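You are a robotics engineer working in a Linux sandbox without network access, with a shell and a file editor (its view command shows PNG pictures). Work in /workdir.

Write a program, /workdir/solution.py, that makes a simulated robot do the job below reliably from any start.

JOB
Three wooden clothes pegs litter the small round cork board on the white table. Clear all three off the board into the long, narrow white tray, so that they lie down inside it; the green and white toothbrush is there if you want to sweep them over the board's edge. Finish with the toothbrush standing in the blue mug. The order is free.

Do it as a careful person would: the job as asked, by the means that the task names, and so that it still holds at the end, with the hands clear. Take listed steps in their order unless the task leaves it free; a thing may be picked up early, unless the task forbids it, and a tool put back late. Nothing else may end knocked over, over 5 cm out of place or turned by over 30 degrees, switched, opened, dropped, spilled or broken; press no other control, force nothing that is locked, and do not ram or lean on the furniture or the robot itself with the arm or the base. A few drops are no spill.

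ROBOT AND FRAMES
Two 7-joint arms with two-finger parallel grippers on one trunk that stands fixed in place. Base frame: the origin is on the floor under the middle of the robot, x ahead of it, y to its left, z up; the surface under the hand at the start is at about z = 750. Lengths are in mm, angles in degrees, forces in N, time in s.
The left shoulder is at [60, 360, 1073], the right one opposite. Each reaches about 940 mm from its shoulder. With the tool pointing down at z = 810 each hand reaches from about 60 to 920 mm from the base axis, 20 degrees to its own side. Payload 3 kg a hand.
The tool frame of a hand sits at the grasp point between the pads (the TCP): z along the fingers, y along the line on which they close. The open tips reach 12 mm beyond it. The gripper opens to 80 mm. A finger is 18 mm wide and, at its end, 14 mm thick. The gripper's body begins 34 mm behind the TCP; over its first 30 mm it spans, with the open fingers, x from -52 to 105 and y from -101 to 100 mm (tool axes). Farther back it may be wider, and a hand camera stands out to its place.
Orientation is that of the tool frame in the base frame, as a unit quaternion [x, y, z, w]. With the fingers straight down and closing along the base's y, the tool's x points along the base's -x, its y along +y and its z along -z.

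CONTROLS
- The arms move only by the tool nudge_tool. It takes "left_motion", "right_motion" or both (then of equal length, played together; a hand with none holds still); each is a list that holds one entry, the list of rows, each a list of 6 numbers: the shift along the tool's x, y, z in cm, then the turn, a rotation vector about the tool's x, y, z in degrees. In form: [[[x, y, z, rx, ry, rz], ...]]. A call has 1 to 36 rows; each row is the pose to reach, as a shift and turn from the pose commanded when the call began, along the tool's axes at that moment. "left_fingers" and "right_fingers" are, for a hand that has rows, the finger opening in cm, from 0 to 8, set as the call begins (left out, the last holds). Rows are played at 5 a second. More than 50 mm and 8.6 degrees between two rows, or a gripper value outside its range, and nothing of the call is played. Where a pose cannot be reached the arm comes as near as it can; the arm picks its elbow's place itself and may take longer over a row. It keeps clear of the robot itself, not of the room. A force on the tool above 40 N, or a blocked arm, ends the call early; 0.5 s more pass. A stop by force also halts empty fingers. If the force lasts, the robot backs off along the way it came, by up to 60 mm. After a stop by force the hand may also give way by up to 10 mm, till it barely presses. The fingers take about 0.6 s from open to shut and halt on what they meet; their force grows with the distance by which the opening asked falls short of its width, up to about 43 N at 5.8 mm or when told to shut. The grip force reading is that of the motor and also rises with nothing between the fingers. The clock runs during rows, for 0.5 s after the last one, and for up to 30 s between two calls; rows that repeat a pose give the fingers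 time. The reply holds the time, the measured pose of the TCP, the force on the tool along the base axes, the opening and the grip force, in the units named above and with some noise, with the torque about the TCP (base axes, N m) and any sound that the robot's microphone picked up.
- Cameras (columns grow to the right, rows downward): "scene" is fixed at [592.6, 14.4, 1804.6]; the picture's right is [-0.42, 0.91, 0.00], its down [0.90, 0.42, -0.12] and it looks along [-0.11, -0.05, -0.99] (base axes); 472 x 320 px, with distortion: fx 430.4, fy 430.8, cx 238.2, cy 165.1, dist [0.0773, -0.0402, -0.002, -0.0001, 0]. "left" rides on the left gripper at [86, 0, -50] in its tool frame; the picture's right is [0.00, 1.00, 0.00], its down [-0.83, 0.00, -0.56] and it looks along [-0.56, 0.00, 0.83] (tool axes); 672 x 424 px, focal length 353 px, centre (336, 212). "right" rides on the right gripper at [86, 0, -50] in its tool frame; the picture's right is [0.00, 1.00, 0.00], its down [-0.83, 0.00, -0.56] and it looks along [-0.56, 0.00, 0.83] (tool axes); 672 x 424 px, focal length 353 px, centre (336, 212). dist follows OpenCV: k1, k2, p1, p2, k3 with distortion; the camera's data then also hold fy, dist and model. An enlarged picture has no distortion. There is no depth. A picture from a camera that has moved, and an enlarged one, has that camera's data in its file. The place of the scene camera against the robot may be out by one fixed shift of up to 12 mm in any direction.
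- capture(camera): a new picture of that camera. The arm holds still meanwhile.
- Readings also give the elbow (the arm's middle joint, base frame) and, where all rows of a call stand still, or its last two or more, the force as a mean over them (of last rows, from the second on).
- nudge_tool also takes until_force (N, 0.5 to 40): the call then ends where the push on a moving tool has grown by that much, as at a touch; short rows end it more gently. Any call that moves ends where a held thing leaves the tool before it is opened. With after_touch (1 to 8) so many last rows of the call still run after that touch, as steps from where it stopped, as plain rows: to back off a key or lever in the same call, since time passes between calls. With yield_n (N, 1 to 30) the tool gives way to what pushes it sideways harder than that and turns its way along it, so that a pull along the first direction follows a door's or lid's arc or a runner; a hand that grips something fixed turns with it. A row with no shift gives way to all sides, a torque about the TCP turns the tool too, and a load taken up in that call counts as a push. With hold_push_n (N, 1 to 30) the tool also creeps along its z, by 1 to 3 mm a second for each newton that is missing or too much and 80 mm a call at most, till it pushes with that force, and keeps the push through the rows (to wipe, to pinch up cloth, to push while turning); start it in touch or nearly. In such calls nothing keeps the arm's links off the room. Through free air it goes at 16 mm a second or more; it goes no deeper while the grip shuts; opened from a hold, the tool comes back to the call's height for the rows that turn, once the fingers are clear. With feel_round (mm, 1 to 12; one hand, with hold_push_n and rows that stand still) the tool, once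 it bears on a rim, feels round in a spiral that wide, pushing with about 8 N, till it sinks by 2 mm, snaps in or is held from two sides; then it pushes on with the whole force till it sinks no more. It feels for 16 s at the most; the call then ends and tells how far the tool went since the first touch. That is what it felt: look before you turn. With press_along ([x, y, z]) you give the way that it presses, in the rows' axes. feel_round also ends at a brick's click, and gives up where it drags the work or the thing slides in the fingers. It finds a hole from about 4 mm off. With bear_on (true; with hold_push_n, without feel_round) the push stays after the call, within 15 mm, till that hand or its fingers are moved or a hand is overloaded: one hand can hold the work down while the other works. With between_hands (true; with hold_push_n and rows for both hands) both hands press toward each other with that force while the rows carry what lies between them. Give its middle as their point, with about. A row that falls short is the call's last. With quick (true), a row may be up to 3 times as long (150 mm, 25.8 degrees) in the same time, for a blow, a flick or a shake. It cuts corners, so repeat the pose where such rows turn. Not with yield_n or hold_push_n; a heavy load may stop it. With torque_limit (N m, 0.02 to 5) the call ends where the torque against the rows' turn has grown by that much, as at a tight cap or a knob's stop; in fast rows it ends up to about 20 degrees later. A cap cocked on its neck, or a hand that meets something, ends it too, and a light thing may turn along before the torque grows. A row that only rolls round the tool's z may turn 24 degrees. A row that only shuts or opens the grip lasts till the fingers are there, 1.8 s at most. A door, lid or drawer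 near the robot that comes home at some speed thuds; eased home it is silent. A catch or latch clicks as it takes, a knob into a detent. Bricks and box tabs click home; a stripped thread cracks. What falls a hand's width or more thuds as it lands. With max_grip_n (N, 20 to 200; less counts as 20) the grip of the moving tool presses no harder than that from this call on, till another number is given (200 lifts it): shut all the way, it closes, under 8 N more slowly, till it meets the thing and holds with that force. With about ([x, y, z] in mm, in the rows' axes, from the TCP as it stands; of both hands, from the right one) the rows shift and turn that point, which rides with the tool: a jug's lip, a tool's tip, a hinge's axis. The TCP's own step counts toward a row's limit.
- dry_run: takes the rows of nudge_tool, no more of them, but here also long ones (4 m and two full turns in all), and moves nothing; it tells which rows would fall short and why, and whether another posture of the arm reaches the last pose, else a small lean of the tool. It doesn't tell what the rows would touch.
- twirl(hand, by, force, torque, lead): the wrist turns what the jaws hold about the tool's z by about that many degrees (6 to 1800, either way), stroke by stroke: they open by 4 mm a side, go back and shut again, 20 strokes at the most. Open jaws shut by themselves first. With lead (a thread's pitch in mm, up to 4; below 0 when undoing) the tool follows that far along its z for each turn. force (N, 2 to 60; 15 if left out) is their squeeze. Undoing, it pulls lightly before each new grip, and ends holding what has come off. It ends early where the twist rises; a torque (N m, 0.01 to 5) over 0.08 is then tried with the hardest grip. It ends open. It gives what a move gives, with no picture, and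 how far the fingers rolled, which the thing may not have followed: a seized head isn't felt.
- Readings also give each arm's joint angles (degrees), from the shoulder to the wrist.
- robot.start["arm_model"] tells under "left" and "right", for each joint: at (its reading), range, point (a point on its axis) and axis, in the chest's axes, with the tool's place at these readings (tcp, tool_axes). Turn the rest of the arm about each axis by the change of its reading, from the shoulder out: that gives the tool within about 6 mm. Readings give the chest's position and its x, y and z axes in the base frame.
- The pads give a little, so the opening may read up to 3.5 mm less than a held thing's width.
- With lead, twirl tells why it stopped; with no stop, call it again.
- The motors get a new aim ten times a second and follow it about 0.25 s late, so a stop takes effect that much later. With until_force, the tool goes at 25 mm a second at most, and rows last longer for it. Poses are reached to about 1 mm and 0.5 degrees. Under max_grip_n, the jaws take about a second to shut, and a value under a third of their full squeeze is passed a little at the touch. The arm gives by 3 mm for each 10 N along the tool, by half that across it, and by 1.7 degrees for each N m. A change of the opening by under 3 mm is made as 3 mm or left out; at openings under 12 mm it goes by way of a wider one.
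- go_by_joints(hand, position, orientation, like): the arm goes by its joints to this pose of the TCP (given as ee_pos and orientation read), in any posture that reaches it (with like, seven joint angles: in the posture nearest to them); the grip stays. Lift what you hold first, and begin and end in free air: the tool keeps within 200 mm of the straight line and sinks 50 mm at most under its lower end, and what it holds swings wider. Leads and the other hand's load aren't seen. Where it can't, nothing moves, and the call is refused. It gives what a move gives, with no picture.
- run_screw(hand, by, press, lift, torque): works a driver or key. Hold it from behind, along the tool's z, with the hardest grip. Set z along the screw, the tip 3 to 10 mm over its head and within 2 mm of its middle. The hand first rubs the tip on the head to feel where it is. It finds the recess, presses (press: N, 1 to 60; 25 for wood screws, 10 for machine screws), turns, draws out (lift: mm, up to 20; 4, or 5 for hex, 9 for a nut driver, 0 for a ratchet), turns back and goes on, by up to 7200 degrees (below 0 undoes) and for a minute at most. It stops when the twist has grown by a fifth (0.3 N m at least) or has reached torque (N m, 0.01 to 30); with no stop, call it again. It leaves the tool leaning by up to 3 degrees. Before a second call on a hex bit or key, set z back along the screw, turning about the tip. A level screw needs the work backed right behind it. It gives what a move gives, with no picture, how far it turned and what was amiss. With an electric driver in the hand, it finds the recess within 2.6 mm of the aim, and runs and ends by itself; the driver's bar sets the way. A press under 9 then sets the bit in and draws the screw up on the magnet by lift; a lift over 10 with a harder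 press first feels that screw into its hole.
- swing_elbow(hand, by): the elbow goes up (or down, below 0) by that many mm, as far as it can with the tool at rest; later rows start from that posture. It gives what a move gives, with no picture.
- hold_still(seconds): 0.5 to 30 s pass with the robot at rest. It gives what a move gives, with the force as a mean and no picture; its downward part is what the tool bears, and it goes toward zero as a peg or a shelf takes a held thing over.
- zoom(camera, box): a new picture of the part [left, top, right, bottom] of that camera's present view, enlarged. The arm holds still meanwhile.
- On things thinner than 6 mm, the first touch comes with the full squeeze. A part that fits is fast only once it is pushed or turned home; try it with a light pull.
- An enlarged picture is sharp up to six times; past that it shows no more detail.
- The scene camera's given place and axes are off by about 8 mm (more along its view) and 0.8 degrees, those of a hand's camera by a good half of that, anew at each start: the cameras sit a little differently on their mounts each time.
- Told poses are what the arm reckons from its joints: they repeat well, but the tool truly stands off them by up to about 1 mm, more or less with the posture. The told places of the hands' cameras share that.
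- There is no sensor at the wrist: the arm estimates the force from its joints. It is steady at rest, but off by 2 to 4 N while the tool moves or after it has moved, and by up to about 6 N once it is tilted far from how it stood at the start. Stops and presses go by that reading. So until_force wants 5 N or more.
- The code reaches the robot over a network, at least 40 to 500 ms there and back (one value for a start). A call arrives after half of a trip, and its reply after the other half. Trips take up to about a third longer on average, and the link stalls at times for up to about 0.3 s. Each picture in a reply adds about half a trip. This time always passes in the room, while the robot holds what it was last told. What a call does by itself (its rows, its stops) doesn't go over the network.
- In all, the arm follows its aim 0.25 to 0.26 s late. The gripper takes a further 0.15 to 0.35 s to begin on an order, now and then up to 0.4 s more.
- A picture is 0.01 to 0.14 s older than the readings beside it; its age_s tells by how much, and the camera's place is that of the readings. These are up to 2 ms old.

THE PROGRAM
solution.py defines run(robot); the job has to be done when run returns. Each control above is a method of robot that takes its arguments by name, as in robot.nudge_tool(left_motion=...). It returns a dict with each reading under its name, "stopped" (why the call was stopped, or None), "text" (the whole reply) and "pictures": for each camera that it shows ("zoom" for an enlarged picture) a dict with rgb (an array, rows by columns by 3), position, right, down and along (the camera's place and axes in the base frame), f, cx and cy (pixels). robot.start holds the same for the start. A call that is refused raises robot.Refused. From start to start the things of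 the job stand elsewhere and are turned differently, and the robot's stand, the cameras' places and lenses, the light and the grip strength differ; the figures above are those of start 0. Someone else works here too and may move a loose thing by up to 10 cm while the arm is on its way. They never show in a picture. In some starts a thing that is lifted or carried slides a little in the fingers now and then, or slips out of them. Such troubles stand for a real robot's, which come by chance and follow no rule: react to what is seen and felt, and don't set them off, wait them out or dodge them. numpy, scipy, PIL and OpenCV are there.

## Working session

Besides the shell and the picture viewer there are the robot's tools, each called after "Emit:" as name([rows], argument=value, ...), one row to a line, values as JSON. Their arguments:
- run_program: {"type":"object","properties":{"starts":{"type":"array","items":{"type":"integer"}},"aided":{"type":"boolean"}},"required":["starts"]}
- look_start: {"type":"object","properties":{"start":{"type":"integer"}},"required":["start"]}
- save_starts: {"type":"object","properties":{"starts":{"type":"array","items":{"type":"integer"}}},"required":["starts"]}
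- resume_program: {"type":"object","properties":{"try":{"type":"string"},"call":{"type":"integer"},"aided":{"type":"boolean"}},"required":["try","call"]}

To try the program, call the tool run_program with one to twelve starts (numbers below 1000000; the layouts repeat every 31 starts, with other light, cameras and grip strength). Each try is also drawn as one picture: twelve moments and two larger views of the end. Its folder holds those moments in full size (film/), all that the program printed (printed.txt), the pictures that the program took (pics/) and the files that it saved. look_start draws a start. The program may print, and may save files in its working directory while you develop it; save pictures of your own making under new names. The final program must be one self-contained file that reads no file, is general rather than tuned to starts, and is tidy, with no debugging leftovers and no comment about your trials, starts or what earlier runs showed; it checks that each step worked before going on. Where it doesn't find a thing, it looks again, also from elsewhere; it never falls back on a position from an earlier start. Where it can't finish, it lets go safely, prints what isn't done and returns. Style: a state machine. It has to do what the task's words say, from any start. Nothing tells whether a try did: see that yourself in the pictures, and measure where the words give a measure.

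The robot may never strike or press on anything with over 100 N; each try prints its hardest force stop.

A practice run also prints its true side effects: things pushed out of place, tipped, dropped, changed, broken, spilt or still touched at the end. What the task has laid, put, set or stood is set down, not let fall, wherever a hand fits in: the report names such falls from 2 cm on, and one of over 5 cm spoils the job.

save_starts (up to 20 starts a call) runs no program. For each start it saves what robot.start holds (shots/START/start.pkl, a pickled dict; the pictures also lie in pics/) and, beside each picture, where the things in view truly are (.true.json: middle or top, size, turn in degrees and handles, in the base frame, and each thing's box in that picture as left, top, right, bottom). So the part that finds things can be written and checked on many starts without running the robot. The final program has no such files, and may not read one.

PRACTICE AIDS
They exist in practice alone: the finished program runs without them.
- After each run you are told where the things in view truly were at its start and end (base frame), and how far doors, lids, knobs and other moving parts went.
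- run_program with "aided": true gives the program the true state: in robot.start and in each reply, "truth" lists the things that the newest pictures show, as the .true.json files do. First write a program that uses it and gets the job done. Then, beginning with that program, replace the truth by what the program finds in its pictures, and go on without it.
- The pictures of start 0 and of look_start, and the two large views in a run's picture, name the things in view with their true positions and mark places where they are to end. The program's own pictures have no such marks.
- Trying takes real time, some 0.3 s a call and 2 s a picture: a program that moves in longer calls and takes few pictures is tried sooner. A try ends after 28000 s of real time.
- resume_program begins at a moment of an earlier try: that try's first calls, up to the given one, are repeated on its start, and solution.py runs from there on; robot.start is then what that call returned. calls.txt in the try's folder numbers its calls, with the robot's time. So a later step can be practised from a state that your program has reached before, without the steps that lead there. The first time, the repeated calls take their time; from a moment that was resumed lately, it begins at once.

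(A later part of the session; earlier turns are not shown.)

```bash
cd /workdir; cat src/d_plan.py
```

```text
# ---------------------------------------------------------------- choosing grasps and places

# How a peg is held: the tool's place and axes in the peg's frame, the opening before the grasp,
# the width gripped, and how far the fingers slide along the peg from beyond its end.
Hold = namedtuple('Hold', 'kind at axes opening width slide cost')
PegPlan = namedtuple('PegPlan', 'peg hold hover entry grasp lifted over down fall')
BrushPlan = namedtuple('BrushPlan', 'opening hover grasp lifted')
StandPlan = namedtuple('StandPlan', 'above down back')
RELEASE_GAP, BRUSH_RELEASE = 6.0, 26.0


def lowest_point(axes, opening):
    return (finger_points(opening) @ axes[2]).min()


def pinch_point(pitch):
    """The middle of the part of the pads that meets a thin, lying thing."""
    return np.array([-np.clip(pitch / 5, -6, 6), 0.0, 9.0])


def awkwardness(arm, pose):
    roll = abs(pose[3] - arm.easy_yaw(pose))
    return (roll / 90) ** 2 + max(roll - 140, 0) / 2


def peg_holds():
    """All ways to hold a peg: by its two ends, across it, or across one end coming from beyond it."""
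    ways = [(90, 0, WIDE_OPEN, PEG_SIZE[0], 0, 0.0)]
    ways += [(0, at, 20.0, PEG_SIZE[1], 0, 8 + abs(at) / 30) for at in (0, -12, 12, -24, 24, -33, 33)]
    ways += [(0, at, 20.0, PEG_SIZE[1], np.sign(at) * 17, 14.0) for at in (-33, 33)]
    for (yaw, at, opening, width, slide, cost), flip, pitch in product(ways, (0, 180), (0, 15, -15, 28)):
        axes = turned(yaw + flip, pitch) @ DOWN
        position = [at, 0, 0] - axes @ pinch_point(pitch)
        position[2] = 2 - PEG_SIZE[2] / 2 - lowest_point(axes, opening)
        yield Hold((yaw, at, slide, pitch), position, axes, opening, width, slide, cost + abs(pitch) / 6)


def peg_grasp(arm, relief, peg, hold):
    """The poses at which the fingers come down and shut, or None if they would find no room."""
    grasp = arm.unwound(pose_of(peg.points(hold.at), peg.axes @ hold.axes))
    entry = grasp + np.r_[hold.slide * peg.axes[:, 0], 0, 0, 0]
    fingers = finger_points(hold.opening)
    lift = 1 + max(relief.lift(placed(fingers, entry)),
                   relief.lift(placed(np.r_[fingers, finger_points(hold.width)], grasp), pegs=not hold.slide))
    if lift > 3 or max(abs(grasp[4]), abs(grasp[5])) > 50:
        return None
    return entry + UP * max(lift, 0), grasp + UP * max(lift, 0)


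def peg_places(room, relief, hold):
    """Where a peg so held can be laid flat in the tray, the best first: (tool pose, fall, cost)."""
    tray = room.tray
    x, y, skew, flip = grid(np.arange(-66, 67, 4), np.arange(-24, 25), (0, -2, 2, -4, 4, -8, 8, -15, 15), (0, 180)).T
    spots = np.c_[tray.points(np.c_[x, y, np.full(len(x), TRAY_FLOOR + PEG_SIZE[2] / 2)]), tray.yaw + skew + flip]
    cost = 0.4 * (24 - y) + 0.2 * np.abs(skew) + 0.03 * np.abs(x)

    def at_spots(points):
        return points @ np.swapaxes(turned(spots[:, 3]), 1, 2) + spots[:, None, :3]

    underside = at_spots(grid(np.linspace(-36, 36, 11), [-6.2, 0, 6.2], [-PEG_SIZE[2] / 2]))
    free = (relief.lift(underside) < 0.5) & (tray.depth(underside).min(1) > 0)
    spots, cost = spots[free], cost[free]
    if not free.any():
        return np.zeros((0, 6)), cost, cost
    fingers = np.r_[finger_points(hold.width), finger_points(hold.width + RELEASE_GAP)] @ hold.axes.T + hold.at
    fall = np.maximum(relief.lift(at_spots(fingers)) + 0.5, 0)
    poses = np.c_[at_spots(hold.at[None])[:, 0], np.tile(pose_of(hold.at, hold.axes)[3:], (len(spots), 1))]
    poses[:, 2] += fall
    poses[:, 3] += spots[:, 3]
    order = [i for i in np.argsort(cost + fall) if fall[i] < 19]
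    return poses[order], fall[order], (cost + fall)[order]


def plan_peg(room, arm, pegs, fumbles):
    """How this arm best takes one of these pegs and lays it in the tray, or None.

    fumbles counts how often each kind of hold has just failed."""
    options = []
    for rank, peg in enumerate(pegs):
        relief, tray_relief = Relief(room, peg.centre, peg), Relief(room, room.tray.centre, peg)
        for hold in peg_holds():
            poses = peg_grasp(arm, relief, peg, hold)
            if poses and room.clearance(arm, poses[1], Leg(poses[1], hold.opening, True)) > ROOM_TO_WORK:
                cost = hold.cost + 3 * fumbles[hold.kind] ** 2 + 0.1 * rank + awkwardness(arm, poses[1])
                options.append((cost, peg, hold, *poses, tray_relief))
    best, best_cost = None, np.inf
    for cost, peg, hold, entry, grasp, relief in sorted(options, key=lambda o: o[0])[:24]:
        if cost >= best_cost - (best.fall if best and best.fall < 10 else 0) - 1e-6:
            break
        downs, falls, costs = (a[:600] for a in peg_places(room, relief, hold))
        if not len(downs):
            continue
        released = hold.width + RELEASE_GAP
        downs[:, 3] = wrap(downs[:, 3], arm.easy_yaw(downs))
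        gaps = room.clearance(arm, downs, Leg(None, released, True))
        usable = np.array([i for i in np.argsort(costs + np.maximum(10 - gaps, 0)) if gaps[i] > ROOM_TO_WORK], int)
        turns = np.abs(downs[usable, 3] - grasp[3])
        for group in (usable[turns < 90], usable[turns >= 90]):
            if not len(group) or cost + falls[group[0]] >= best_cost:
                continue
            down, fall = downs[group[0]], falls[group[0]]
            height = relief.all.max() + 6 + PEG_SIZE[2] / 2 + hold.at[2]
            over, lifted = down + UP * (height - down[2]), grasp + UP * max(height - grasp[2], 10)
            plan = PegPlan(peg, hold, entry + UP * 55, entry, grasp, lifted, over, down, fall)
            legs = [Leg(plan.hover, hold.opening), Leg(entry, hold.opening, True), Leg(grasp, hold.opening, True),
                    Leg(lifted, hold.width, True), Leg(over, hold.width), Leg(down, released, True)]
            if room.feasible(arm, legs):
                best, best_cost = plan, cost + fall
                break
    return best


def held_brush(brush, pose):
    """The brush in the frame of a tool at this pose."""
    axes = tool_axes(pose)
    along = brush.axes[:, 0] @ axes
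    return Bar((brush.centre - pose[:3]) @ axes, bearing(along), np.degrees(np.arcsin(along[2])))


def brush_balls(held):
    return np.c_[held.points(grid(np.linspace(-88, 88, 12), [0], [0])), np.full(12, 7.0)]


def brush_grasps(room, arm, brush, ways):
    """Grasps of the lying brush that leave the hand room, the best first: (BrushPlan, brush in hand).

    ways lists (place along the brush, pitch, twist against the brush, shift aside, cost). Shutting
    fingers swing and slide the brush in line with themselves."""
    relief, options = Relief(room, brush.centre), []
    for along, pitch, twist, aside, cost in ways:
        skew = np.radians(wrap(2 * twist) / 2)
        opening = max(2 * (abs(aside) + 9 * abs(np.tan(skew)) + 7 / np.cos(skew) + 9), 40)
        axes = turned(brush.yaw + twist, pitch) @ DOWN
        spot = brush.points([along, 0, 0])
        position = spot + axes @ ([0, aside, 0] - pinch_point(pitch))
        position[2] = max(spot[2] - BRUSH_AXIS, 0) + TABLE + 1 - lowest_point(axes, opening)
        grasp = arm.unwound(pose_of(position, axes))
        if opening > WIDE_OPEN or relief.lift(placed(np.r_[finger_points(opening), finger_points(10)], grasp)) > 0:
            continue
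        lined_up = Bar([0, 0, 0], brush.yaw + np.degrees(skew), brush.rise)
        lined_up.centre = spot + aside * axes[:, 1] - along * lined_up.axes[:, 0]
        if lined_up.centre[0] > min(brush.centre[0] - 1, room.table_front + 30):
            options.append((cost + awkwardness(arm, grasp), opening, grasp, held_brush(lined_up, grasp)))
    if options:
        gaps = room.clearance(arm, np.array([o[2] for o in options]), Leg(None, 60.0, True))
        for i in np.argsort([o[0] + max(0, 7 - gap) for o, gap in zip(options, gaps)]):
            _, opening, grasp, held = options[i]
            if gaps[i] > ROOM_TO_WORK:
                yield BrushPlan(opening, grasp + UP * 60, grasp, grasp + UP * 30), held


def pick_legs(plan):
    return [Leg(plan.hover, plan.opening), Leg(plan.grasp, plan.opening, True), Leg(plan.lifted, 10.0, True)]


def stand_plans(room, arm, held):
    """Ways to stand the held brush in the mug, handle down and leaning towards the rim, the best first."""
    foot, options = held.points([-BRUSH_HALF_LENGTH, 0, 0]), []
    for yaw, lean in product(np.arange(0, 360, 15.0), (20, 14, 26)):
        down = np.array([*room.mug.centre[:2], MUG_FLOOR, yaw, lean - held.rise - 90, 0])
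        reach = MUG_RADIUS - 12 - (MUG_RIM - MUG_FLOOR) * np.tan(np.radians(lean))
        down[:3] += reach * heading(yaw) - tool_axes(down) @ foot
        down = arm.unwound(down)
        gap = room.clearance(arm, down, Leg(down, BRUSH_RELEASE, True))
        if gap > ROOM_TO_WORK:
            above = down + UP * (MUG_RIM - MUG_FLOOR + 20)
            back = down + np.r_[-70 * tool_axes(down)[:, 2], 0, 0, 0]
            facing = abs(wrap(yaw - bearing(down - np.r_[arm.shoulder, 0, 0, 0])))
            cost = abs(facing - 55) / 40 + awkwardness(arm, down) + abs(lean - 20) / 6 + max(0, 8 - gap)
            options.append((cost, StandPlan(above, down, back)))
    return [plan for _, plan in sorted(options, key=lambda o: o[0])]


def stand_legs(plan, held):
    return [Leg(plan.above, 10.0, False, brush_balls(held)),
            Leg(plan.down, BRUSH_RELEASE, True), Leg(plan.back, BRUSH_RELEASE, True)]


def plan_stand(room, arm, held, before=()):
    """The best way for this arm to stand the held brush in the mug after these legs, or None."""
    plans = stand_plans(room, arm, held)[:30]
    return next((plan for plan in plans if room.feasible(arm, [*before, *stand_legs(plan, held)])), None)


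def plan_brush(room, arm, brush):
    """A grasp by the neck after which this arm can stand the brush in the mug, or None."""
    ways = [(along, pitch, 0, 0, abs(along - 25) / 8 + abs(pitch - 28) / 4) for along in (25, 38) for pitch in (28, 18)]
    for plan, held in brush_grasps(room, arm, brush, ways):
        if room.feasible(arm, pick_legs(plan)) and plan_stand(room, arm, held, pick_legs(plan)):
            return plan, held
    return None


def open_spots(room, away_from):
    """Free places on the table for the brush to lie, its handle towards the robot, the best first."""
    solids, spots = room.solids()[1:], []
    for inside, y, yaw in product(range(15, 140, 30), range(-240, 241, 40), (0, -30, 30, -60, 60)):
        x = room.table_front + inside + BRUSH_HALF_LENGTH * heading(yaw)[0]
        spot = Bar([x, y, BRUSH_AXIS], yaw)
        around = spot.points(np.r_[grid([-95, -50, 0, 50, 95], [0], [0]), grid([30, 100], [-70, 70], [70]), [[170, 0, 190]]])
        gap = distance_to(solids, np.c_[around, np.zeros(len(around))]).min()
        if gap > 30 and (np.linalg.norm(spot.centre - away_from.centre) > 35 or abs(wrap(yaw - away_from.yaw)) > 35):
            spots.append((max(0, 80 - gap) / 8 + abs(yaw) / 25 + np.hypot(x - 450, y) / 60, spot))
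    return [spot for _, spot in sorted(spots, key=lambda s: s[0])[:8]]


def plan_lay(room, arm, held, spots, before=()):
    """The pose that lays the held brush down level at one of these spots after these legs, or None."""
    along = held.axes[:, 0]
    pitch = np.degrees(np.arctan(along[2] / along[0]))
    for spot in spots:
        down = np.array([0, 0, 0, spot.yaw + (180 if along[0] > 0 else 0), pitch, 0.0])
        down[:3] = spot.centre - placed(held.centre[None], down)[0]
        down[2] = max(down[2], TABLE + 1 - lowest_point(tool_axes(down), 40.0))
        down = arm.unwound(down)
        if room.feasible(arm, [*before, Leg(down + UP * 30, 10.0, False, brush_balls(held)), Leg(down, 40.0, True)]):
            return down
    return None


def plan_shift(room, arm, brush):
    """A grasp anywhere on the brush after which this arm can lay it in the open, or None."""
    spots = open_spots(room, brush)
    stances = [(20, 0, 0), (-12, 0, 0), *product([0], (0, -25, 25, -50, 50), (0, -20, 20))]
    ways = [(along, pitch, twist + flip, aside, abs(along + 10) / 25 + abs(pitch) / 12 + abs(twist) / 10 + abs(aside) / 6)
            for along, (pitch, twist, aside), flip in product((-10, 20, -40, 45, -70), stances, (0, 180))]
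    tried = set()
    for plan, held in brush_grasps(room, arm, brush, ways):
        kind = tuple(np.round(plan.grasp[3:5]))
        if kind not in tried and len(tried) < 12:
            tried.add(kind)
            if room.feasible(arm, pick_legs(plan)) and plan_lay(room, arm, held, spots, pick_legs(plan)) is not None:
                return plan, held
    return None
```

```bash
cd /workdir; cat src/e_job.py dev/logger.py dev/lib.py
```

```text
# ---------------------------------------------------------------- the job

class State(Enum):
    SURVEY = auto()
    CHOOSE_TASK = auto()
    LOOK_AT_PEGS = auto()
    PICK_PEG = auto()
    PLACE_PEG = auto()
    LOOK_AT_BRUSH = auto()
    CHOOSE_GRASP = auto()
    PICK_BRUSH = auto()
    LAY_BRUSH = auto()
    LOOK_AT_MUG = auto()
    CARRY_BRUSH = auto()
    STAND_BRUSH = auto()
    CHECK_MUG = auto()
    FINISH = auto()


# Poses high over the left half of the table from which to survey it; the right arm mirrors them.
SURVEYS = (np.array([[420, 200, 1170, 0, 22, 0], [480, 140, 1170, 0, -8, 0], [480, 420, 1170, 0, -10, 0]], float),
           np.array([[400, 360, 1150, 0, 34, 0], [600, 300, 1180, 0, 25, 0], [480, 40, 1150, 0, 30, 0]], float))
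# Sets of offsets (ahead, to the left) from which to look at a thing.
STEREO = ([(-30, -50), (30, 50)], [(-30, 50), (30, -50)])
PAST_THE_BRUSH = ([(-20, 85)], [(-20, -85)])
# Places in the tray's frame at which to look for a peg that is missing.
AROUND_THE_TRAY = ([-30, 120], [-30, -120], [-190, 0], [160, 0])
MOST_SURVEYS, MOST_PEG_LOOKS, MOST_BRUSH_LOOKS, MOST_AIMS = 3, 18, 14, 5
NECK_WIDTH = 8.0


def lies_in(tray, peg):
    ends = peg.points([[-33, 0, 0], [33, 0, 0]])
    return tray.depth(ends).min() > 3 and ends[:, 2].max() < TRAY_FLOOR + 13


def gap_between(a, b, own_point):
    """How far apart the same point is on two sightings of one thing."""
    return np.linalg.norm(a.points(own_point) - b.points(own_point))


class Job:
    """The state machine: each state is the method of its name and returns the next state."""

    def __init__(self, robot):
        self.robot = robot
        self.arms = [Arm(robot, side) for side in ('left', 'right')]
        self.room = Room(self.arms)
        self.overview = [View(robot.start['pictures'][arm.side], arm.camera, arm.width) for arm in self.arms]
        self.arm = self.arms[1]
        self.visits, self.fumbles = Counter(), Counter()
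        self.plan = self.planner = self.brush = self.held = None
        self.aims = 0
        self.pegs_done = self.brush_done = False

    def run(self):
        state = State.SURVEY
        while state is not None:
            self.visits[state] += 1
            try:
                state = getattr(self, state.name.lower())()
            except self.robot.Refused as refusal:
                print('The robot refused a call:', refusal)
                state = None if state is State.FINISH else State.FINISH

    # ---- moving and looking

    def travel(self, leg, step=40.0):
        """Take the working arm by a clear way to the leg's goal; tells whether it arrived."""
        found = self.room.route(self.arm, leg)
        if found is None:
            return False
        holding = leg.load is not None
        stopped = self.arm.move(*found[0], opening=None if holding else leg.opening, step=step)
        return not stopped and self.arm.near(leg.goal, 8.0)

    def rest(self):
        """Take the working arm out of the way."""
        arm = self.arm
        if not arm.near(arm.rest) and not self.travel(Leg(arm.rest, WIDE_OPEN)):
            arm.feel(arm.pose + UP * max(1100 - arm.pose[2], 20), step=20.0)
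            self.travel(Leg(arm.rest, WIDE_OPEN))

    def use(self, arm):
        if arm is not self.arm:
            self.rest()
            self.arm = arm

    def nearest_first(self, point):
        return sorted(self.arms, key=lambda arm: np.linalg.norm((point - arm.shoulder)[:2]))

    def look_at(self, target, distance, yaws=(), pitches=(25, 5), spreads=STEREO, load=None):
        """Views of target from above, one from each offset of the first spread that the arm can make."""
        arm = self.arm
        straight_on = bearing(target - arm.shoulder)
        yaws = sorted((wrap(yaw, arm.easy_yaw(target)) for yaw in yaws), key=lambda yaw: abs(yaw - straight_on))
        opening = WIDE_OPEN if load is None else arm.width
        for farther, yaw, pitch, spread in product((0, 70, 160), [*yaws, straight_on, 0.0], pitches, spreads):
            pose = view_pose(target, distance + farther, yaw, pitch)
            legs = [Leg(pose + np.r_[ahead * heading(yaw) + left * heading(yaw + 90), 0, 0, 0], opening, False, load)
                    for ahead, left in spread]
            legs.sort(key=lambda leg: np.linalg.norm((leg.goal - arm.pose)[:3]))
            if (all(self.room.clearance(arm, leg.goal, leg) > ROOM_TO_TRAVEL for leg in legs)
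                    and self.room.feasible(arm, legs)):
                return [arm.look() for leg in legs if self.travel(leg, 40.0 if load is None else 25.0)]
        return []

    def look_by(self, arms, target, distance, yaws=()):
        """A stereo pair of target by the first of these arms that can take one; or no views."""
        for arm in arms:
            self.use(arm)
            views = self.look_at(target, distance, yaws)
            if len(views) == 2:
                return views
        return []

    def working_arm_first(self):
        return sorted(self.arms, key=lambda arm: arm is not self.arm)

    def sweep(self, number):
        """Views of the whole table by both arms, from one set of poses and the other in turn."""
        views = []
        for arm in self.arms:
            self.use(arm)
            mirror = [1, np.sign(arm.shoulder[1]), 1, 1, 1, 1]
            views += [arm.look() for pose in SURVEYS[number % 2] if self.travel(Leg(pose * mirror, WIDE_OPEN))]
        return views

    def holds(self, width):
        return self.arm.width > 0.5 * width

    def let_go(self, opening):
        """Ease off, open the fingers and rise clear."""
        self.arm.move(self.arm.pose + UP * 0.5)
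        self.arm.grip(opening)
        self.arm.feel(self.arm.pose + UP * 45, step=10.0)

    def set_down(self):
        """Lower what the hand holds until it rests on something."""
        self.arm.feel(self.arm.pose - UP * (self.arm.pose[2] - TABLE), step=2.0)

    def brush_lost(self):
        """The brush has left the fingers: it is somewhere below, and may have hit the pegs."""
        brush = brush_in_room(self.held, self.arm.pose)
        self.brush = Bar([*brush.centre[:2], BRUSH_AXIS], brush.yaw)
        self.pegs_done = False
        self.let_go(BRUSH_RELEASE)
        return State.CHECK_MUG

    # ---- the states: getting to know the table

    def survey(self):
        """Find the things of the job and what stands around them."""
        room = self.room
        self.overview += self.sweep(self.visits[State.SURVEY] - 1)
        views = self.overview
        if not views:
            return State.FINISH
        others = [find(views) for find in (find_sprayer, find_jug, find_dispenser)]
        room.table_front, wall = table_bounds(views)
        room.bystanders = [wall, *(solid for solids in others if solids for solid in solids)]
        room.board, room.mug = find_board(views), find_mug(views, room.mug)
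        room.tray = None if room.board is None else find_tray(views, room.board)
        if not self.brush_done:
            room.brush = self.brush = find_brush(views, room)
        missing = any(thing is None for thing in (room.tray, room.mug, self.brush, *others))
        if missing and self.visits[State.SURVEY] < MOST_SURVEYS:
            return State.SURVEY
        self.overview = []
        if room.tray is not None:
            self.use(self.nearest_first(room.board)[0])
        return State.CHOOSE_TASK

    def choose_task(self):
        """The pegs come first, as long as there is hope for them."""
        room = self.room
        room.brush = self.brush
        if not self.pegs_done and room.tray is not None and self.visits[State.LOOK_AT_PEGS] < MOST_PEG_LOOKS:
            return State.LOOK_AT_PEGS
        if not self.brush_done and room.mug is not None and self.brush is not None:
            return State.LOOK_AT_BRUSH if self.visits[State.LOOK_AT_BRUSH] < MOST_BRUSH_LOOKS else State.FINISH
        return State.FINISH

    # ---- the states: the pegs

    def look_at_pegs(self):
        """See where the pegs are, and plan the next one that does not yet lie in the tray."""
        room = self.room
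        across = (room.tray.yaw + 90, room.tray.yaw - 90)
        middle = np.r_[(2 * room.tray.centre + room.board)[:2] / 3, TRAY_RIM]
        views = self.look_by(self.working_arm_first(), middle, 230, across)
        board = find_board(views) if views else None
        tray = None if board is None else find_tray(views, board)
        if tray is None:
            return State.SURVEY
        room.board, room.tray = board, tray
        mug = find_mug(views, room.mug)
        if mug is not None and (room.mug is None or np.linalg.norm(mug.centre - room.mug.centre) > 12):
            room.mug = mug
        room.pegs = find_pegs(views, room)
        for place in AROUND_THE_TRAY:
            if len(room.pegs) < PEG_COUNT and all(lies_in(tray, peg) for peg in room.pegs):
                views = self.look_at(tray.points([*place, TRAY_RIM]), 230, across)
                room.pegs += [peg for peg in find_pegs(views, room) if peg.covered(views, room.pegs) < 0.35]
        astray = sorted((peg for peg in room.pegs if not lies_in(tray, peg)), key=lambda peg: -tray.own(peg.centre)[1])
        self.pegs_done = len(room.pegs) >= PEG_COUNT and not astray
        for arm in self.working_arm_first() if astray else ():
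            self.use(arm)
            self.plan = plan_peg(room, arm, astray, self.fumbles)
            if self.plan is not None:
                return State.PICK_PEG
        return State.CHOOSE_TASK

    def pick_peg(self):
        """Look at the peg once more from close by, take it and check the width held."""
        arm, plan, hold = self.arm, self.plan, self.plan.hold
        seen = refit_peg(arm.look(), plan.peg) if self.travel(Leg(plan.hover, hold.opening)) else None
        if seen is not None:
            shift = plan.peg.shift_to(seen, plan.grasp)
            arm.move(plan.entry + shift + UP * 20)
            arm.feel(plan.entry + shift)
            if hold.slide and arm.near(plan.entry + shift, 3.0):
                arm.feel(plan.grasp + shift)
            if arm.near(plan.grasp + shift, 3.0):
                arm.grip(0.0)
                if abs(arm.width - hold.width) < 4:
                    self.room.pegs.remove(plan.peg)
                    self.fumbles.clear()
                    return State.PLACE_PEG
            self.let_go(hold.opening)
        self.fumbles[hold.kind] += 1
        return State.CHOOSE_TASK

    def place_peg(self):
        """Carry the peg low over the tray and lay it on the floor, a little aside if something is in the way."""
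        arm, plan, hold = self.arm, self.plan, self.plan.hold
        arm.move(np.r_[arm.pose[:2], plan.lifted[2], arm.pose[3:]], step=10.0)
        if self.holds(hold.width) and self.travel(Leg(plan.over, hold.width, False, np.zeros((0, 4))), step=20.0):
            for aside in (0, -3, 3, -6):
                down = plan.down + np.r_[aside * self.room.tray.axes[:, 1], 0, 0, 0]
                if aside:
                    arm.move(arm.pose + UP * 4, np.r_[down[:2], arm.pose[2] + 4, down[3:]])
                arm.lower(down, 3 if plan.fall < 2 else 0)
                if not self.holds(hold.width) or arm.pose[2] < down[2] + 7:
                    break
        elif self.holds(hold.width):
            self.set_down()
        self.let_go(min(arm.width + RELEASE_GAP, WIDE_OPEN))
        return State.CHOOSE_TASK

    # ---- the states: the toothbrush

    def look_at_brush(self):
        """See from close by where the brush lies; search the whole table if it is not there."""
        room, band = self.room, [BAND_MIDDLE, 0, 0]
        views = self.look_by(self.nearest_first(room.mug.centre), self.brush.points([-15, 0, 0]), 270)
        found = find_brush(views, room)
        if found is not None and gap_between(found, self.brush, band) < 50:
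            self.brush = found
            return State.CHOOSE_GRASP
        self.brush = found or find_brush(self.sweep(self.visits[State.LOOK_AT_BRUSH]), room) or self.brush
        return State.CHOOSE_TASK

    def choose_grasp(self):
        """Choose the arm that takes the brush to the mug, or else one that first lays it in the open."""
        room = self.room
        room.brush = None
        choices = [(plan_brush, arm) for arm in self.nearest_first(room.mug.centre)]
        choices += [(plan_shift, arm) for arm in self.nearest_first(self.brush.centre)]
        for planner, arm in sorted(choices, key=lambda choice: self.fumbles[choice] // 2):
            self.use(arm)
            found = planner(room, arm, self.brush)
            if found is not None:
                self.planner, (self.plan, self.held) = planner, found
                return State.PICK_BRUSH
        return State.CHOOSE_TASK

    def pick_brush(self):
        """Look at the brush once more from close by, take it and check that it comes up."""
        arm, plan = self.arm, self.plan
        seen = refit_brush(arm.look(), self.brush) if self.travel(Leg(plan.hover, plan.opening)) else None
        if seen is not None:
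            grasp = plan.grasp + self.brush.shift_to(seen, plan.grasp)
            arm.move(grasp + UP * 25)
            arm.lower(grasp, 4)
            if arm.near(grasp, 5.0):
                arm.move(arm.pose + UP * 1.0)
                arm.grip(0.0)
                if self.holds(NECK_WIDTH):
                    arm.move(arm.pose + UP * 25, step=10.0)
                if self.holds(NECK_WIDTH):
                    self.aims = 0
                    return State.LOOK_AT_MUG if self.planner is plan_brush else State.LAY_BRUSH
            self.let_go(plan.opening)
        self.fumbles[self.planner, arm] += 1
        return State.CHOOSE_TASK

    def lay_brush(self):
        """Lay the brush down in the open, where it is easy to take."""
        arm = self.arm
        if self.planner is plan_shift:
            self.fumbles.clear()
        else:
            self.fumbles[self.planner, arm] += 2
        down = plan_lay(self.room, arm, self.held, [*open_spots(self.room, self.brush), self.brush])
        if down is not None and self.travel(Leg(down + UP * 30, arm.width, False, brush_balls(self.held)), step=25.0):
            arm.lower(down, 4)
        elif self.holds(NECK_WIDTH):
            self.set_down()
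        if not self.holds(NECK_WIDTH):
            return self.brush_lost()
        self.brush = brush_in_room(self.held, arm.pose)
        self.let_go(40.0)
        return State.CHOOSE_TASK

    def look_at_mug(self):
        """Look past the held brush for the mug's present place."""
        room, arm = self.room, self.arm
        yaws = [plan.down[3] for plan in [plan_stand(room, arm, self.held)] if plan is not None]
        for distance, spreads in ((230, PAST_THE_BRUSH), (330, PAST_THE_BRUSH[::-1])):
            views = self.look_at(room.mug.centre + [0, 0, MUG_RIM], distance, yaws, (0, -15, 20), spreads,
                                 brush_balls(self.held))
            if not self.holds(NECK_WIDTH):
                return self.brush_lost()
            mug = find_mug(views, room.mug) if views else None
            if mug is not None:
                room.mug, self.held = mug, refit_held(views[0], arm.pose, self.held) or self.held
                return State.CARRY_BRUSH
        return State.LAY_BRUSH

    def carry_brush(self):
        """Bring the brush upright over the mug, and see that it has not slid in the fingers."""
        arm = self.arm
        self.aims += 1
        self.plan = plan_stand(self.room, arm, self.held) if self.aims <= MOST_AIMS else None
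        if self.plan is None:
            return State.LAY_BRUSH
        arrived = self.travel(stand_legs(self.plan, self.held)[0], step=25.0)
        seen = refit_held(arm.look(), arm.pose, self.held)
        if not self.holds(NECK_WIDTH):
            return self.brush_lost()
        if seen is None:
            return State.LAY_BRUSH
        slid, self.held = gap_between(seen, self.held, [-BRUSH_HALF_LENGTH, 0, 0]), seen
        return State.STAND_BRUSH if arrived and slid < 8 else State.CARRY_BRUSH

    def stand_brush(self):
        """Lower the brush into the mug and let go once its handle is on the mug's floor.

        A mug that is not seen around the handle is looked for from above twice more."""
        arm, plan = self.arm, self.plan
        arm.lower(plan.down, 8)
        mug_in_place = self.aims > 2 or shows_mug(arm.look(), self.room.mug)
        if not self.holds(NECK_WIDTH):
            return self.brush_lost()
        if not (mug_in_place and arm.near(plan.down, 16.0)):
            arm.feel(plan.above)
            return State.LOOK_AT_MUG
        arm.move(arm.pose + UP * 1.0)
        self.brush = brush_in_room(self.held, arm.pose)
        arm.grip(BRUSH_RELEASE)
        arm.feel(plan.back, step=10.0)
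        return State.CHECK_MUG

    def check_mug(self):
        """See whether the mug stands with the brush in it."""
        room = self.room
        room.brush = self.brush
        views = self.look_by(self.working_arm_first(), room.mug.centre + [0, 0, MUG_RIM], 270)
        if views:
            room.mug = find_mug(views, room.mug) or room.mug
            found = find_brush(views, room)
            self.brush_done = green_in_mug(views, room.mug) and (found is None or abs(found.rise) > 25)
            self.brush = found or self.brush
        return State.CHOOSE_TASK

    def finish(self):
        """Set down whatever is still held, take the hands clear and tell what is not done."""
        if not self.pegs_done:
            print('Not done: the three pegs were not all seen lying in the tray.')
        if not self.brush_done:
            print('Not done: the toothbrush was not seen standing in the mug.')
        if self.arm.gripping and self.holds(NECK_WIDTH):
            self.set_down()
            self.let_go(min(self.arm.width + 2 * RELEASE_GAP, WIDE_OPEN))
        self.rest()
        return None


def run(robot):
    Job(robot).run()

import pickle, sys, time, traceback
LOG=[]; TRUTH={}
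import builtins
OUT=open('trace.txt','w')
def print(*a):
    builtins.print(*a,file=OUT,flush=True)
    if str(a[0]).startswith(('Not done','Traceback','The robot')): builtins.print(*a)
class Logged:
    def __init__(s,r):
        s.r=r; s.start=r.start; s.Refused=r.Refused; s.last=r.start; s.n=0; s.keep(r.start,'start')
    def keep(s,rep,tag):
        T=rep.get('truth') or []
        for n in set(t['name'] for t in T): TRUTH[n]=[t for t in T if t['name']==n]
        for cam,p in rep['pictures'].items():
            if cam=='scene': continue
            q=dict(p); q['rgb']=cv2.imencode('.png',p['rgb'])[1]
            LOG.append(dict(tag=tag,cam=cam,pic=q,n=s.n,state={k:v for k,v in s.last.items() if k not in('pictures','truth','text')},truth=T))
    def __getattr__(s,name):
        def f(**k):
            rep=getattr(s.r,name)(**k); s.n+=1
            if 'left_ee_pos' in rep:
                s.last=rep; h='left' if any(x.startswith('left') for x in k) else 'right'
                st=rep['stopped']
                if st and 'as much as was asked' not in st: print('  !! call',s.n,STATE[0],st[:150],rep[h+'_ee_pos'],rep[h+'_contact_force'],rep[h+'_width'])
                snd=[l for l in rep['text'].split('\n') if 'sound' in l or 'heard' in l or 'thud' in l]
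                if snd: print('  !! call',s.n,snd)
            if rep.get('pictures'): s.keep(rep,STATE[0])
            return rep
        return f
STATE=['']
def NOTE(job,st):
    r=job.room; I=lambda x: np.round(x).astype(int).tolist()
    if st.name=='SURVEY': return f'by {[I(s[:2]) for s in r.bystanders]} front {r.table_front} mug {r.mug and I([*r.mug.centre[:2],r.mug.handle_yaw])} tray {r.tray and I([*r.tray.centre[:2],r.tray.yaw])} brush {job.brush and I([*job.brush.centre,job.brush.yaw,job.brush.rise])}'
    if st.name=='LOOK_AT_PEGS': return f'tray {I([*r.tray.centre[:2],r.tray.yaw])} '+' '.join(f'{p.side}{I([*r.tray.own(p.centre),wrap(p.yaw-r.tray.yaw),p.rise])}' for p in r.pegs)+(f' {job.plan.hold.kind} fall {job.plan.fall:.0f}' if isinstance(job.plan,PegPlan) and not job.pegs_done else '')
    if st.name in('LOOK_AT_BRUSH','CHECK_MUG','LAY_BRUSH'): return f'brush {I([*job.brush.centre,job.brush.yaw,job.brush.rise])} done {job.brush_done}'
    if st.name=='CHOOSE_GRASP' and job.planner: return f'{job.planner.__name__} {I(job.plan.grasp) if hasattr(job.plan,"grasp") else ""}'
    if st.name in('LOOK_AT_MUG','CARRY_BRUSH'): return f'mug {I([*r.mug.centre[:2],r.mug.handle_yaw])} held {I([*job.held.centre,job.held.rise])}'
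    return ''
def run(robot):
    r=Logged(robot); job=Job(r)
    for st in State:
        def wrapf(st,fn):
            def g():
                STATE[0]=st.name; t=time.process_time(); n=r.n; t0=r.last['time']; out=fn(); a=job.arm
                if st.name!='CHOOSE_TASK': print(f'{n:3d} {t0:5.0f}s {st.name} -> {out and out.name} {a and a.side} {a and np.round(a.pose).astype(int).tolist()} w{a and a.width} cpu {time.process_time()-t:.1f}',NOTE(job,st))
                return out
            return g
        setattr(job,st.name.lower(),wrapf(st,getattr(job,st.name.lower())))
    try: job.run()
    except Exception: print(traceback.format_exc())
    pickle.dump(LOG,open('log.pkl','wb'))
import os; os.environ['OMP_NUM_THREADS']='1'; os.environ['OPENBLAS_NUM_THREADS']='1'
import glob,pickle,sys,time,json
sys.path.insert(0,'/workdir/dev')
for _f in sorted(glob.glob('/workdir/src/*.py')): exec(compile(open(_f).read(),_f,'exec'),globals())
exec(open('/workdir/dev/truth.py').read(),globals())
np.set_printoptions(suppress=True,linewidth=200,precision=1)
class Entry(dict):
    def __missing__(e,k):
        assert k=='view'
        pic=dict(e['pic']); pic['rgb']=cv2.imdecode(pic['rgb'],1)
        v=e['view']=View(pic,e['camera'],e['state'][e['cam']+'_width']); v.rgb=pic['rgb'].astype(np.float32); return v
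def load(run):
    L=[Entry(e) for e in pickle.load(open(f'/workdir/runs/{run}/log.pkl','rb'))]; err={}
    for e in L:
        if e['tag']=='start': err[e['cam']]=Camera(dict(e['pic'],rgb=cv2.imdecode(e['pic']['rgb'],1)),e['state'][e['cam']+'_width'])
    for e in L:
        st=e['state']; h=e['cam']; e['camera']=err[h]
        e['pose']=pose_of(st[h+'_ee_pos'],Rotation.from_quat(st[h+'_orientation']).as_matrix())
    return L
def montage(ims,out,n=3,labels=None,scale=1):
    o=[]; H=max(i.shape[0] for i in ims); W=max(i.shape[1] for i in ims)
    for k,im in enumerate(ims):
        im=np.clip(im,0,255).astype(np.uint8)
        if im.ndim==2: im=np.dstack([im]*3)
        c=np.zeros((H,W,3),np.uint8); c[:im.shape[0],:im.shape[1]]=im
        if scale!=1: c=cv2.resize(c,None,fx=scale,fy=scale,interpolation=cv2.INTER_AREA)
        if labels: cv2.putText(c,str(labels[k]),(4,16),0,0.5,(255,255,0),1)
        o.append(c)
    while len(o)%n: o.append(o[0]*0)
    cv2.imwrite('/workdir/view/'+out,np.vstack([np.hstack(o[i:i+n]) for i in range(0,len(o),n)])[...,::-1])
RUNS=sorted(os.path.basename(os.path.dirname(p)) for p in glob.glob('/workdir/runs/*/log.pkl') if p.split('/')[-2][:3]>='006')
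def rectify(v,img,bar,z,hx,hy,cell=0.33):
    X,Y=np.meshgrid(np.arange(-hx,hx,cell),-np.arange(-hy,hy,cell)); P=Bar([*bar.centre[:2],z],bar.yaw).points(np.stack([X,Y,0*X],-1))
    p=v.pixels(P).astype(np.float32); return cv2.remap(img,p[...,0],p[...,1],cv2.INTER_CUBIC)
def troom(e,L=None):
    r=Room([]); T=list(e['truth'])
    if L:
        for q in L[:[id(x) for x in L].index(id(e))][::-1]:
            T+=[t for t in q['truth'] if not named(T,t['name'])]
    t_fill(r,T); r.T=T; return r
def groups(L):
    """consecutive pictures with the same purpose"""
    G=[[e for e in L if e['tag'] in('start','SURVEY')]]; R=[e for e in L if e['tag'] not in('start','SURVEY')]; i=0
    while i<len(R):
        e=R[i]
        if e['tag'] in('LOOK_AT_PEGS','PICK_BRUSH','LOOK_FOR_BRUSH') and e['state'][e['cam']+'_width']>70 and i+1<len(R) and R[i+1]['tag']==e['tag'] and R[i+1]['n']-e['n']<=3 and R[i+1]['state'][e['cam']+'_width']>70: G.append(R[i:i+2]); i+=2
        else: G.append([e]); i+=1
    return G
def V(g): return [e['view'] for e in g]
def pmap(f,xs):
    import multiprocessing as mp; cv2.setNumThreads(1)
    with mp.Pool(2) as p: return p.map(f,xs,1)
```

```bash
cd /workdir/runs; ls 011_start61 011_start61/film; cat 011_start61/trace.txt; cat 011_start61/printed.txt
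```

```text
011_start61:
calls.txt
film
film.png
log.pkl
pics
printed.txt
solution.py
trace.txt

011_start61/film:
00_0s.png
01_18s.png
02_41s.png
03_62s.png
04_83s.png
05_108s.png
06_148s.png
07_177s.png
08_207s.png
09_244s.png
10_304s.png
11_345s.png
  0     0s SURVEY -> CHOOSE_TASK right [482, -419, 1170, 0, -10, 0] w79.9 cpu 2.8 by [[600, -1134], [613, -327], [616, -465], [989, 400], [839, 400]] front 296.0 mug [669, -172, 2] tray [675, 18, 85] brush [510, -58, 754, 173, 0]
 20    28s LOOK_AT_PEGS -> PICK_PEG right [697, 36, 930, -5, 5, 0] w79.9 cpu 2.7 tray [676, 16, 85] 0[-86, 5, 784, -1, 0] 0[-85, 33, 784, -1, 0] 0[-86, -22, 784, -1, 0] (90, 0, 0, 28) fall 1
 26    41s PICK_PEG -> PLACE_PEG right [637, -66, 796, 174, 28, 0] w71.3 cpu 0.1 
 33    58s PLACE_PEG -> CHOOSE_TASK right [657, 36, 813, 175, 28, 0] w77.2 cpu 0.0 
 40    72s LOOK_AT_PEGS -> PICK_PEG right [630, -60, 929, -5, 5, 0] w79.9 cpu 3.3 tray [673, 16, 86] 0[19, 19, 758, 0, 0] 0[-86, -22, 784, -1, 0] 0[-86, 5, 784, -1, 0] (0, 33, np.int64(17), 15) fall 5
 47    84s PICK_PEG -> PLACE_PEG right [693, -40, 794, 85, 15, 0] w11.2 cpu 0.1 
 54   100s PLACE_PEG -> CHOOSE_TASK right [667, -10, 819, -94, 15, 0] w17.1 cpu 0.1 
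 62   120s LOOK_AT_PEGS -> PICK_PEG right [628, -60, 929, -4, 5, 0] w79.9 cpu 6.7 tray [673, 16, 86] 0[19, 19, 758, 0, 0] 0[7, 6, 758, -179, 0] 0[-101, 6, 784, -3, 0] (0, 0, 0, 15) fall 18
 68   128s PICK_PEG -> PLACE_PEG right [659, -85, 795, 83, 15, 0] w11.2 cpu 0.1 
 74   146s PLACE_PEG -> CHOOSE_TASK right [682, 17, 834, 86, 15, 0] w17.3 cpu 0.0 
 81   160s LOOK_AT_PEGS -> CHOOSE_TASK right [627, -61, 930, -5, 5, 0] w79.9 cpu 2.6 tray [673, 16, 86] 0[19, 19, 758, -1, 0] 0[1, -7, 758, 0, 0] 0[7, 6, 758, -179, 0]
 87   168s LOOK_AT_BRUSH -> CHOOSE_GRASP right [561, 23, 944, 33, 25, 0] w79.9 cpu 0.4 brush [511, -58, 754, 172, 0] done False
 93   179s CHOOSE_GRASP -> PICK_BRUSH right [561, 23, 944, 33, 25, 0] w79.9 cpu 0.5 plan_brush [487, -55, 766, 172, 28, 0]
 93   179s PICK_BRUSH -> LOOK_AT_MUG right [487, -54, 790, 173, 28, 0] w8.3 cpu 0.1 
  !! call 103 LOOK_AT_MUG stopped in row 21 (right hand): the held thing left the tool; the commanded pose is now the measured one [604.2, -69.2, 919.4] [1.2, 1.1, -2.4] 0.0
  !! call 103 ['heard: thud']
102   197s LOOK_AT_MUG -> CHECK_MUG right [604, -69, 965, 48, 11, 0] w25.9 cpu 0.4 mug [669, -172, 2] held [16, 0, 21, -28]
106   207s CHECK_MUG -> CHOOSE_TASK right [691, -218, 1039, 17, 5, 0] w79.9 cpu 0.6 brush [585, -87, 754, 71, 0] done False
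112   214s LOOK_AT_PEGS -> CHOOSE_TASK right [694, 36, 930, -4, 5, 0] w79.9 cpu 2.3 tray [673, 16, 86] 0[19, 20, 758, -1, 0] 0[1, -7, 758, 0, 0] 0[7, 6, 758, -179, 0]
118   222s LOOK_AT_BRUSH -> CHOOSE_GRASP right [616, -140, 945, 26, 25, 0] w79.9 cpu 0.3 brush [585, -87, 754, 71, 0] done False
124   232s CHOOSE_GRASP -> PICK_BRUSH right [480, -341, 1179, 0, 0, 0] w79.9 cpu 0.5 plan_shift [572, -125, 763, 21, 0, 0]
125   237s PICK_BRUSH -> LAY_BRUSH right [573, -126, 788, 21, 0, 0] w14.0 cpu 0.1 
134   255s LAY_BRUSH -> CHOOSE_TASK right [395, 0, 808, 0, 0, 0] w40.1 cpu 0.2 brush [436, 0, 754, 0, 0] done False
140   268s LOOK_AT_BRUSH -> CHOOSE_GRASP right [510, 18, 944, 45, 25, 0] w79.9 cpu 0.3 brush [436, 0, 754, 0, 0] done False
146   276s CHOOSE_GRASP -> PICK_BRUSH right [510, 18, 944, 45, 25, 0] w79.9 cpu 0.4 plan_brush [460, 0, 766, 0, 28, 0]
146   276s PICK_BRUSH -> LOOK_AT_MUG right [460, 1, 788, 1, 28, 0] w8.6 cpu 0.1 
155   291s LOOK_AT_MUG -> CARRY_BRUSH right [677, -82, 1000, -30, 0, 0] w8.6 cpu 0.6 mug [669, -173, 2] held [17, -1, 20, -24]
158   296s CARRY_BRUSH -> STAND_BRUSH right [644, -167, 976, 166, -40, 0] w8.5 cpu 0.8 mug [669, -173, 2] held [16, 0, 20, -25]
162   307s STAND_BRUSH -> CHECK_MUG right [687, -178, 923, 165, -40, 0] w25.6 cpu 0.1 
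169   324s CHECK_MUG -> CHOOSE_TASK right [605, -140, 1039, 17, 5, 0] w79.9 cpu 0.8 brush [643, -165, 846, 164, 64] done True
176   341s FINISH -> None right [480, -340, 1180, 0, 0, 0] w79.9 cpu 0.0 
```

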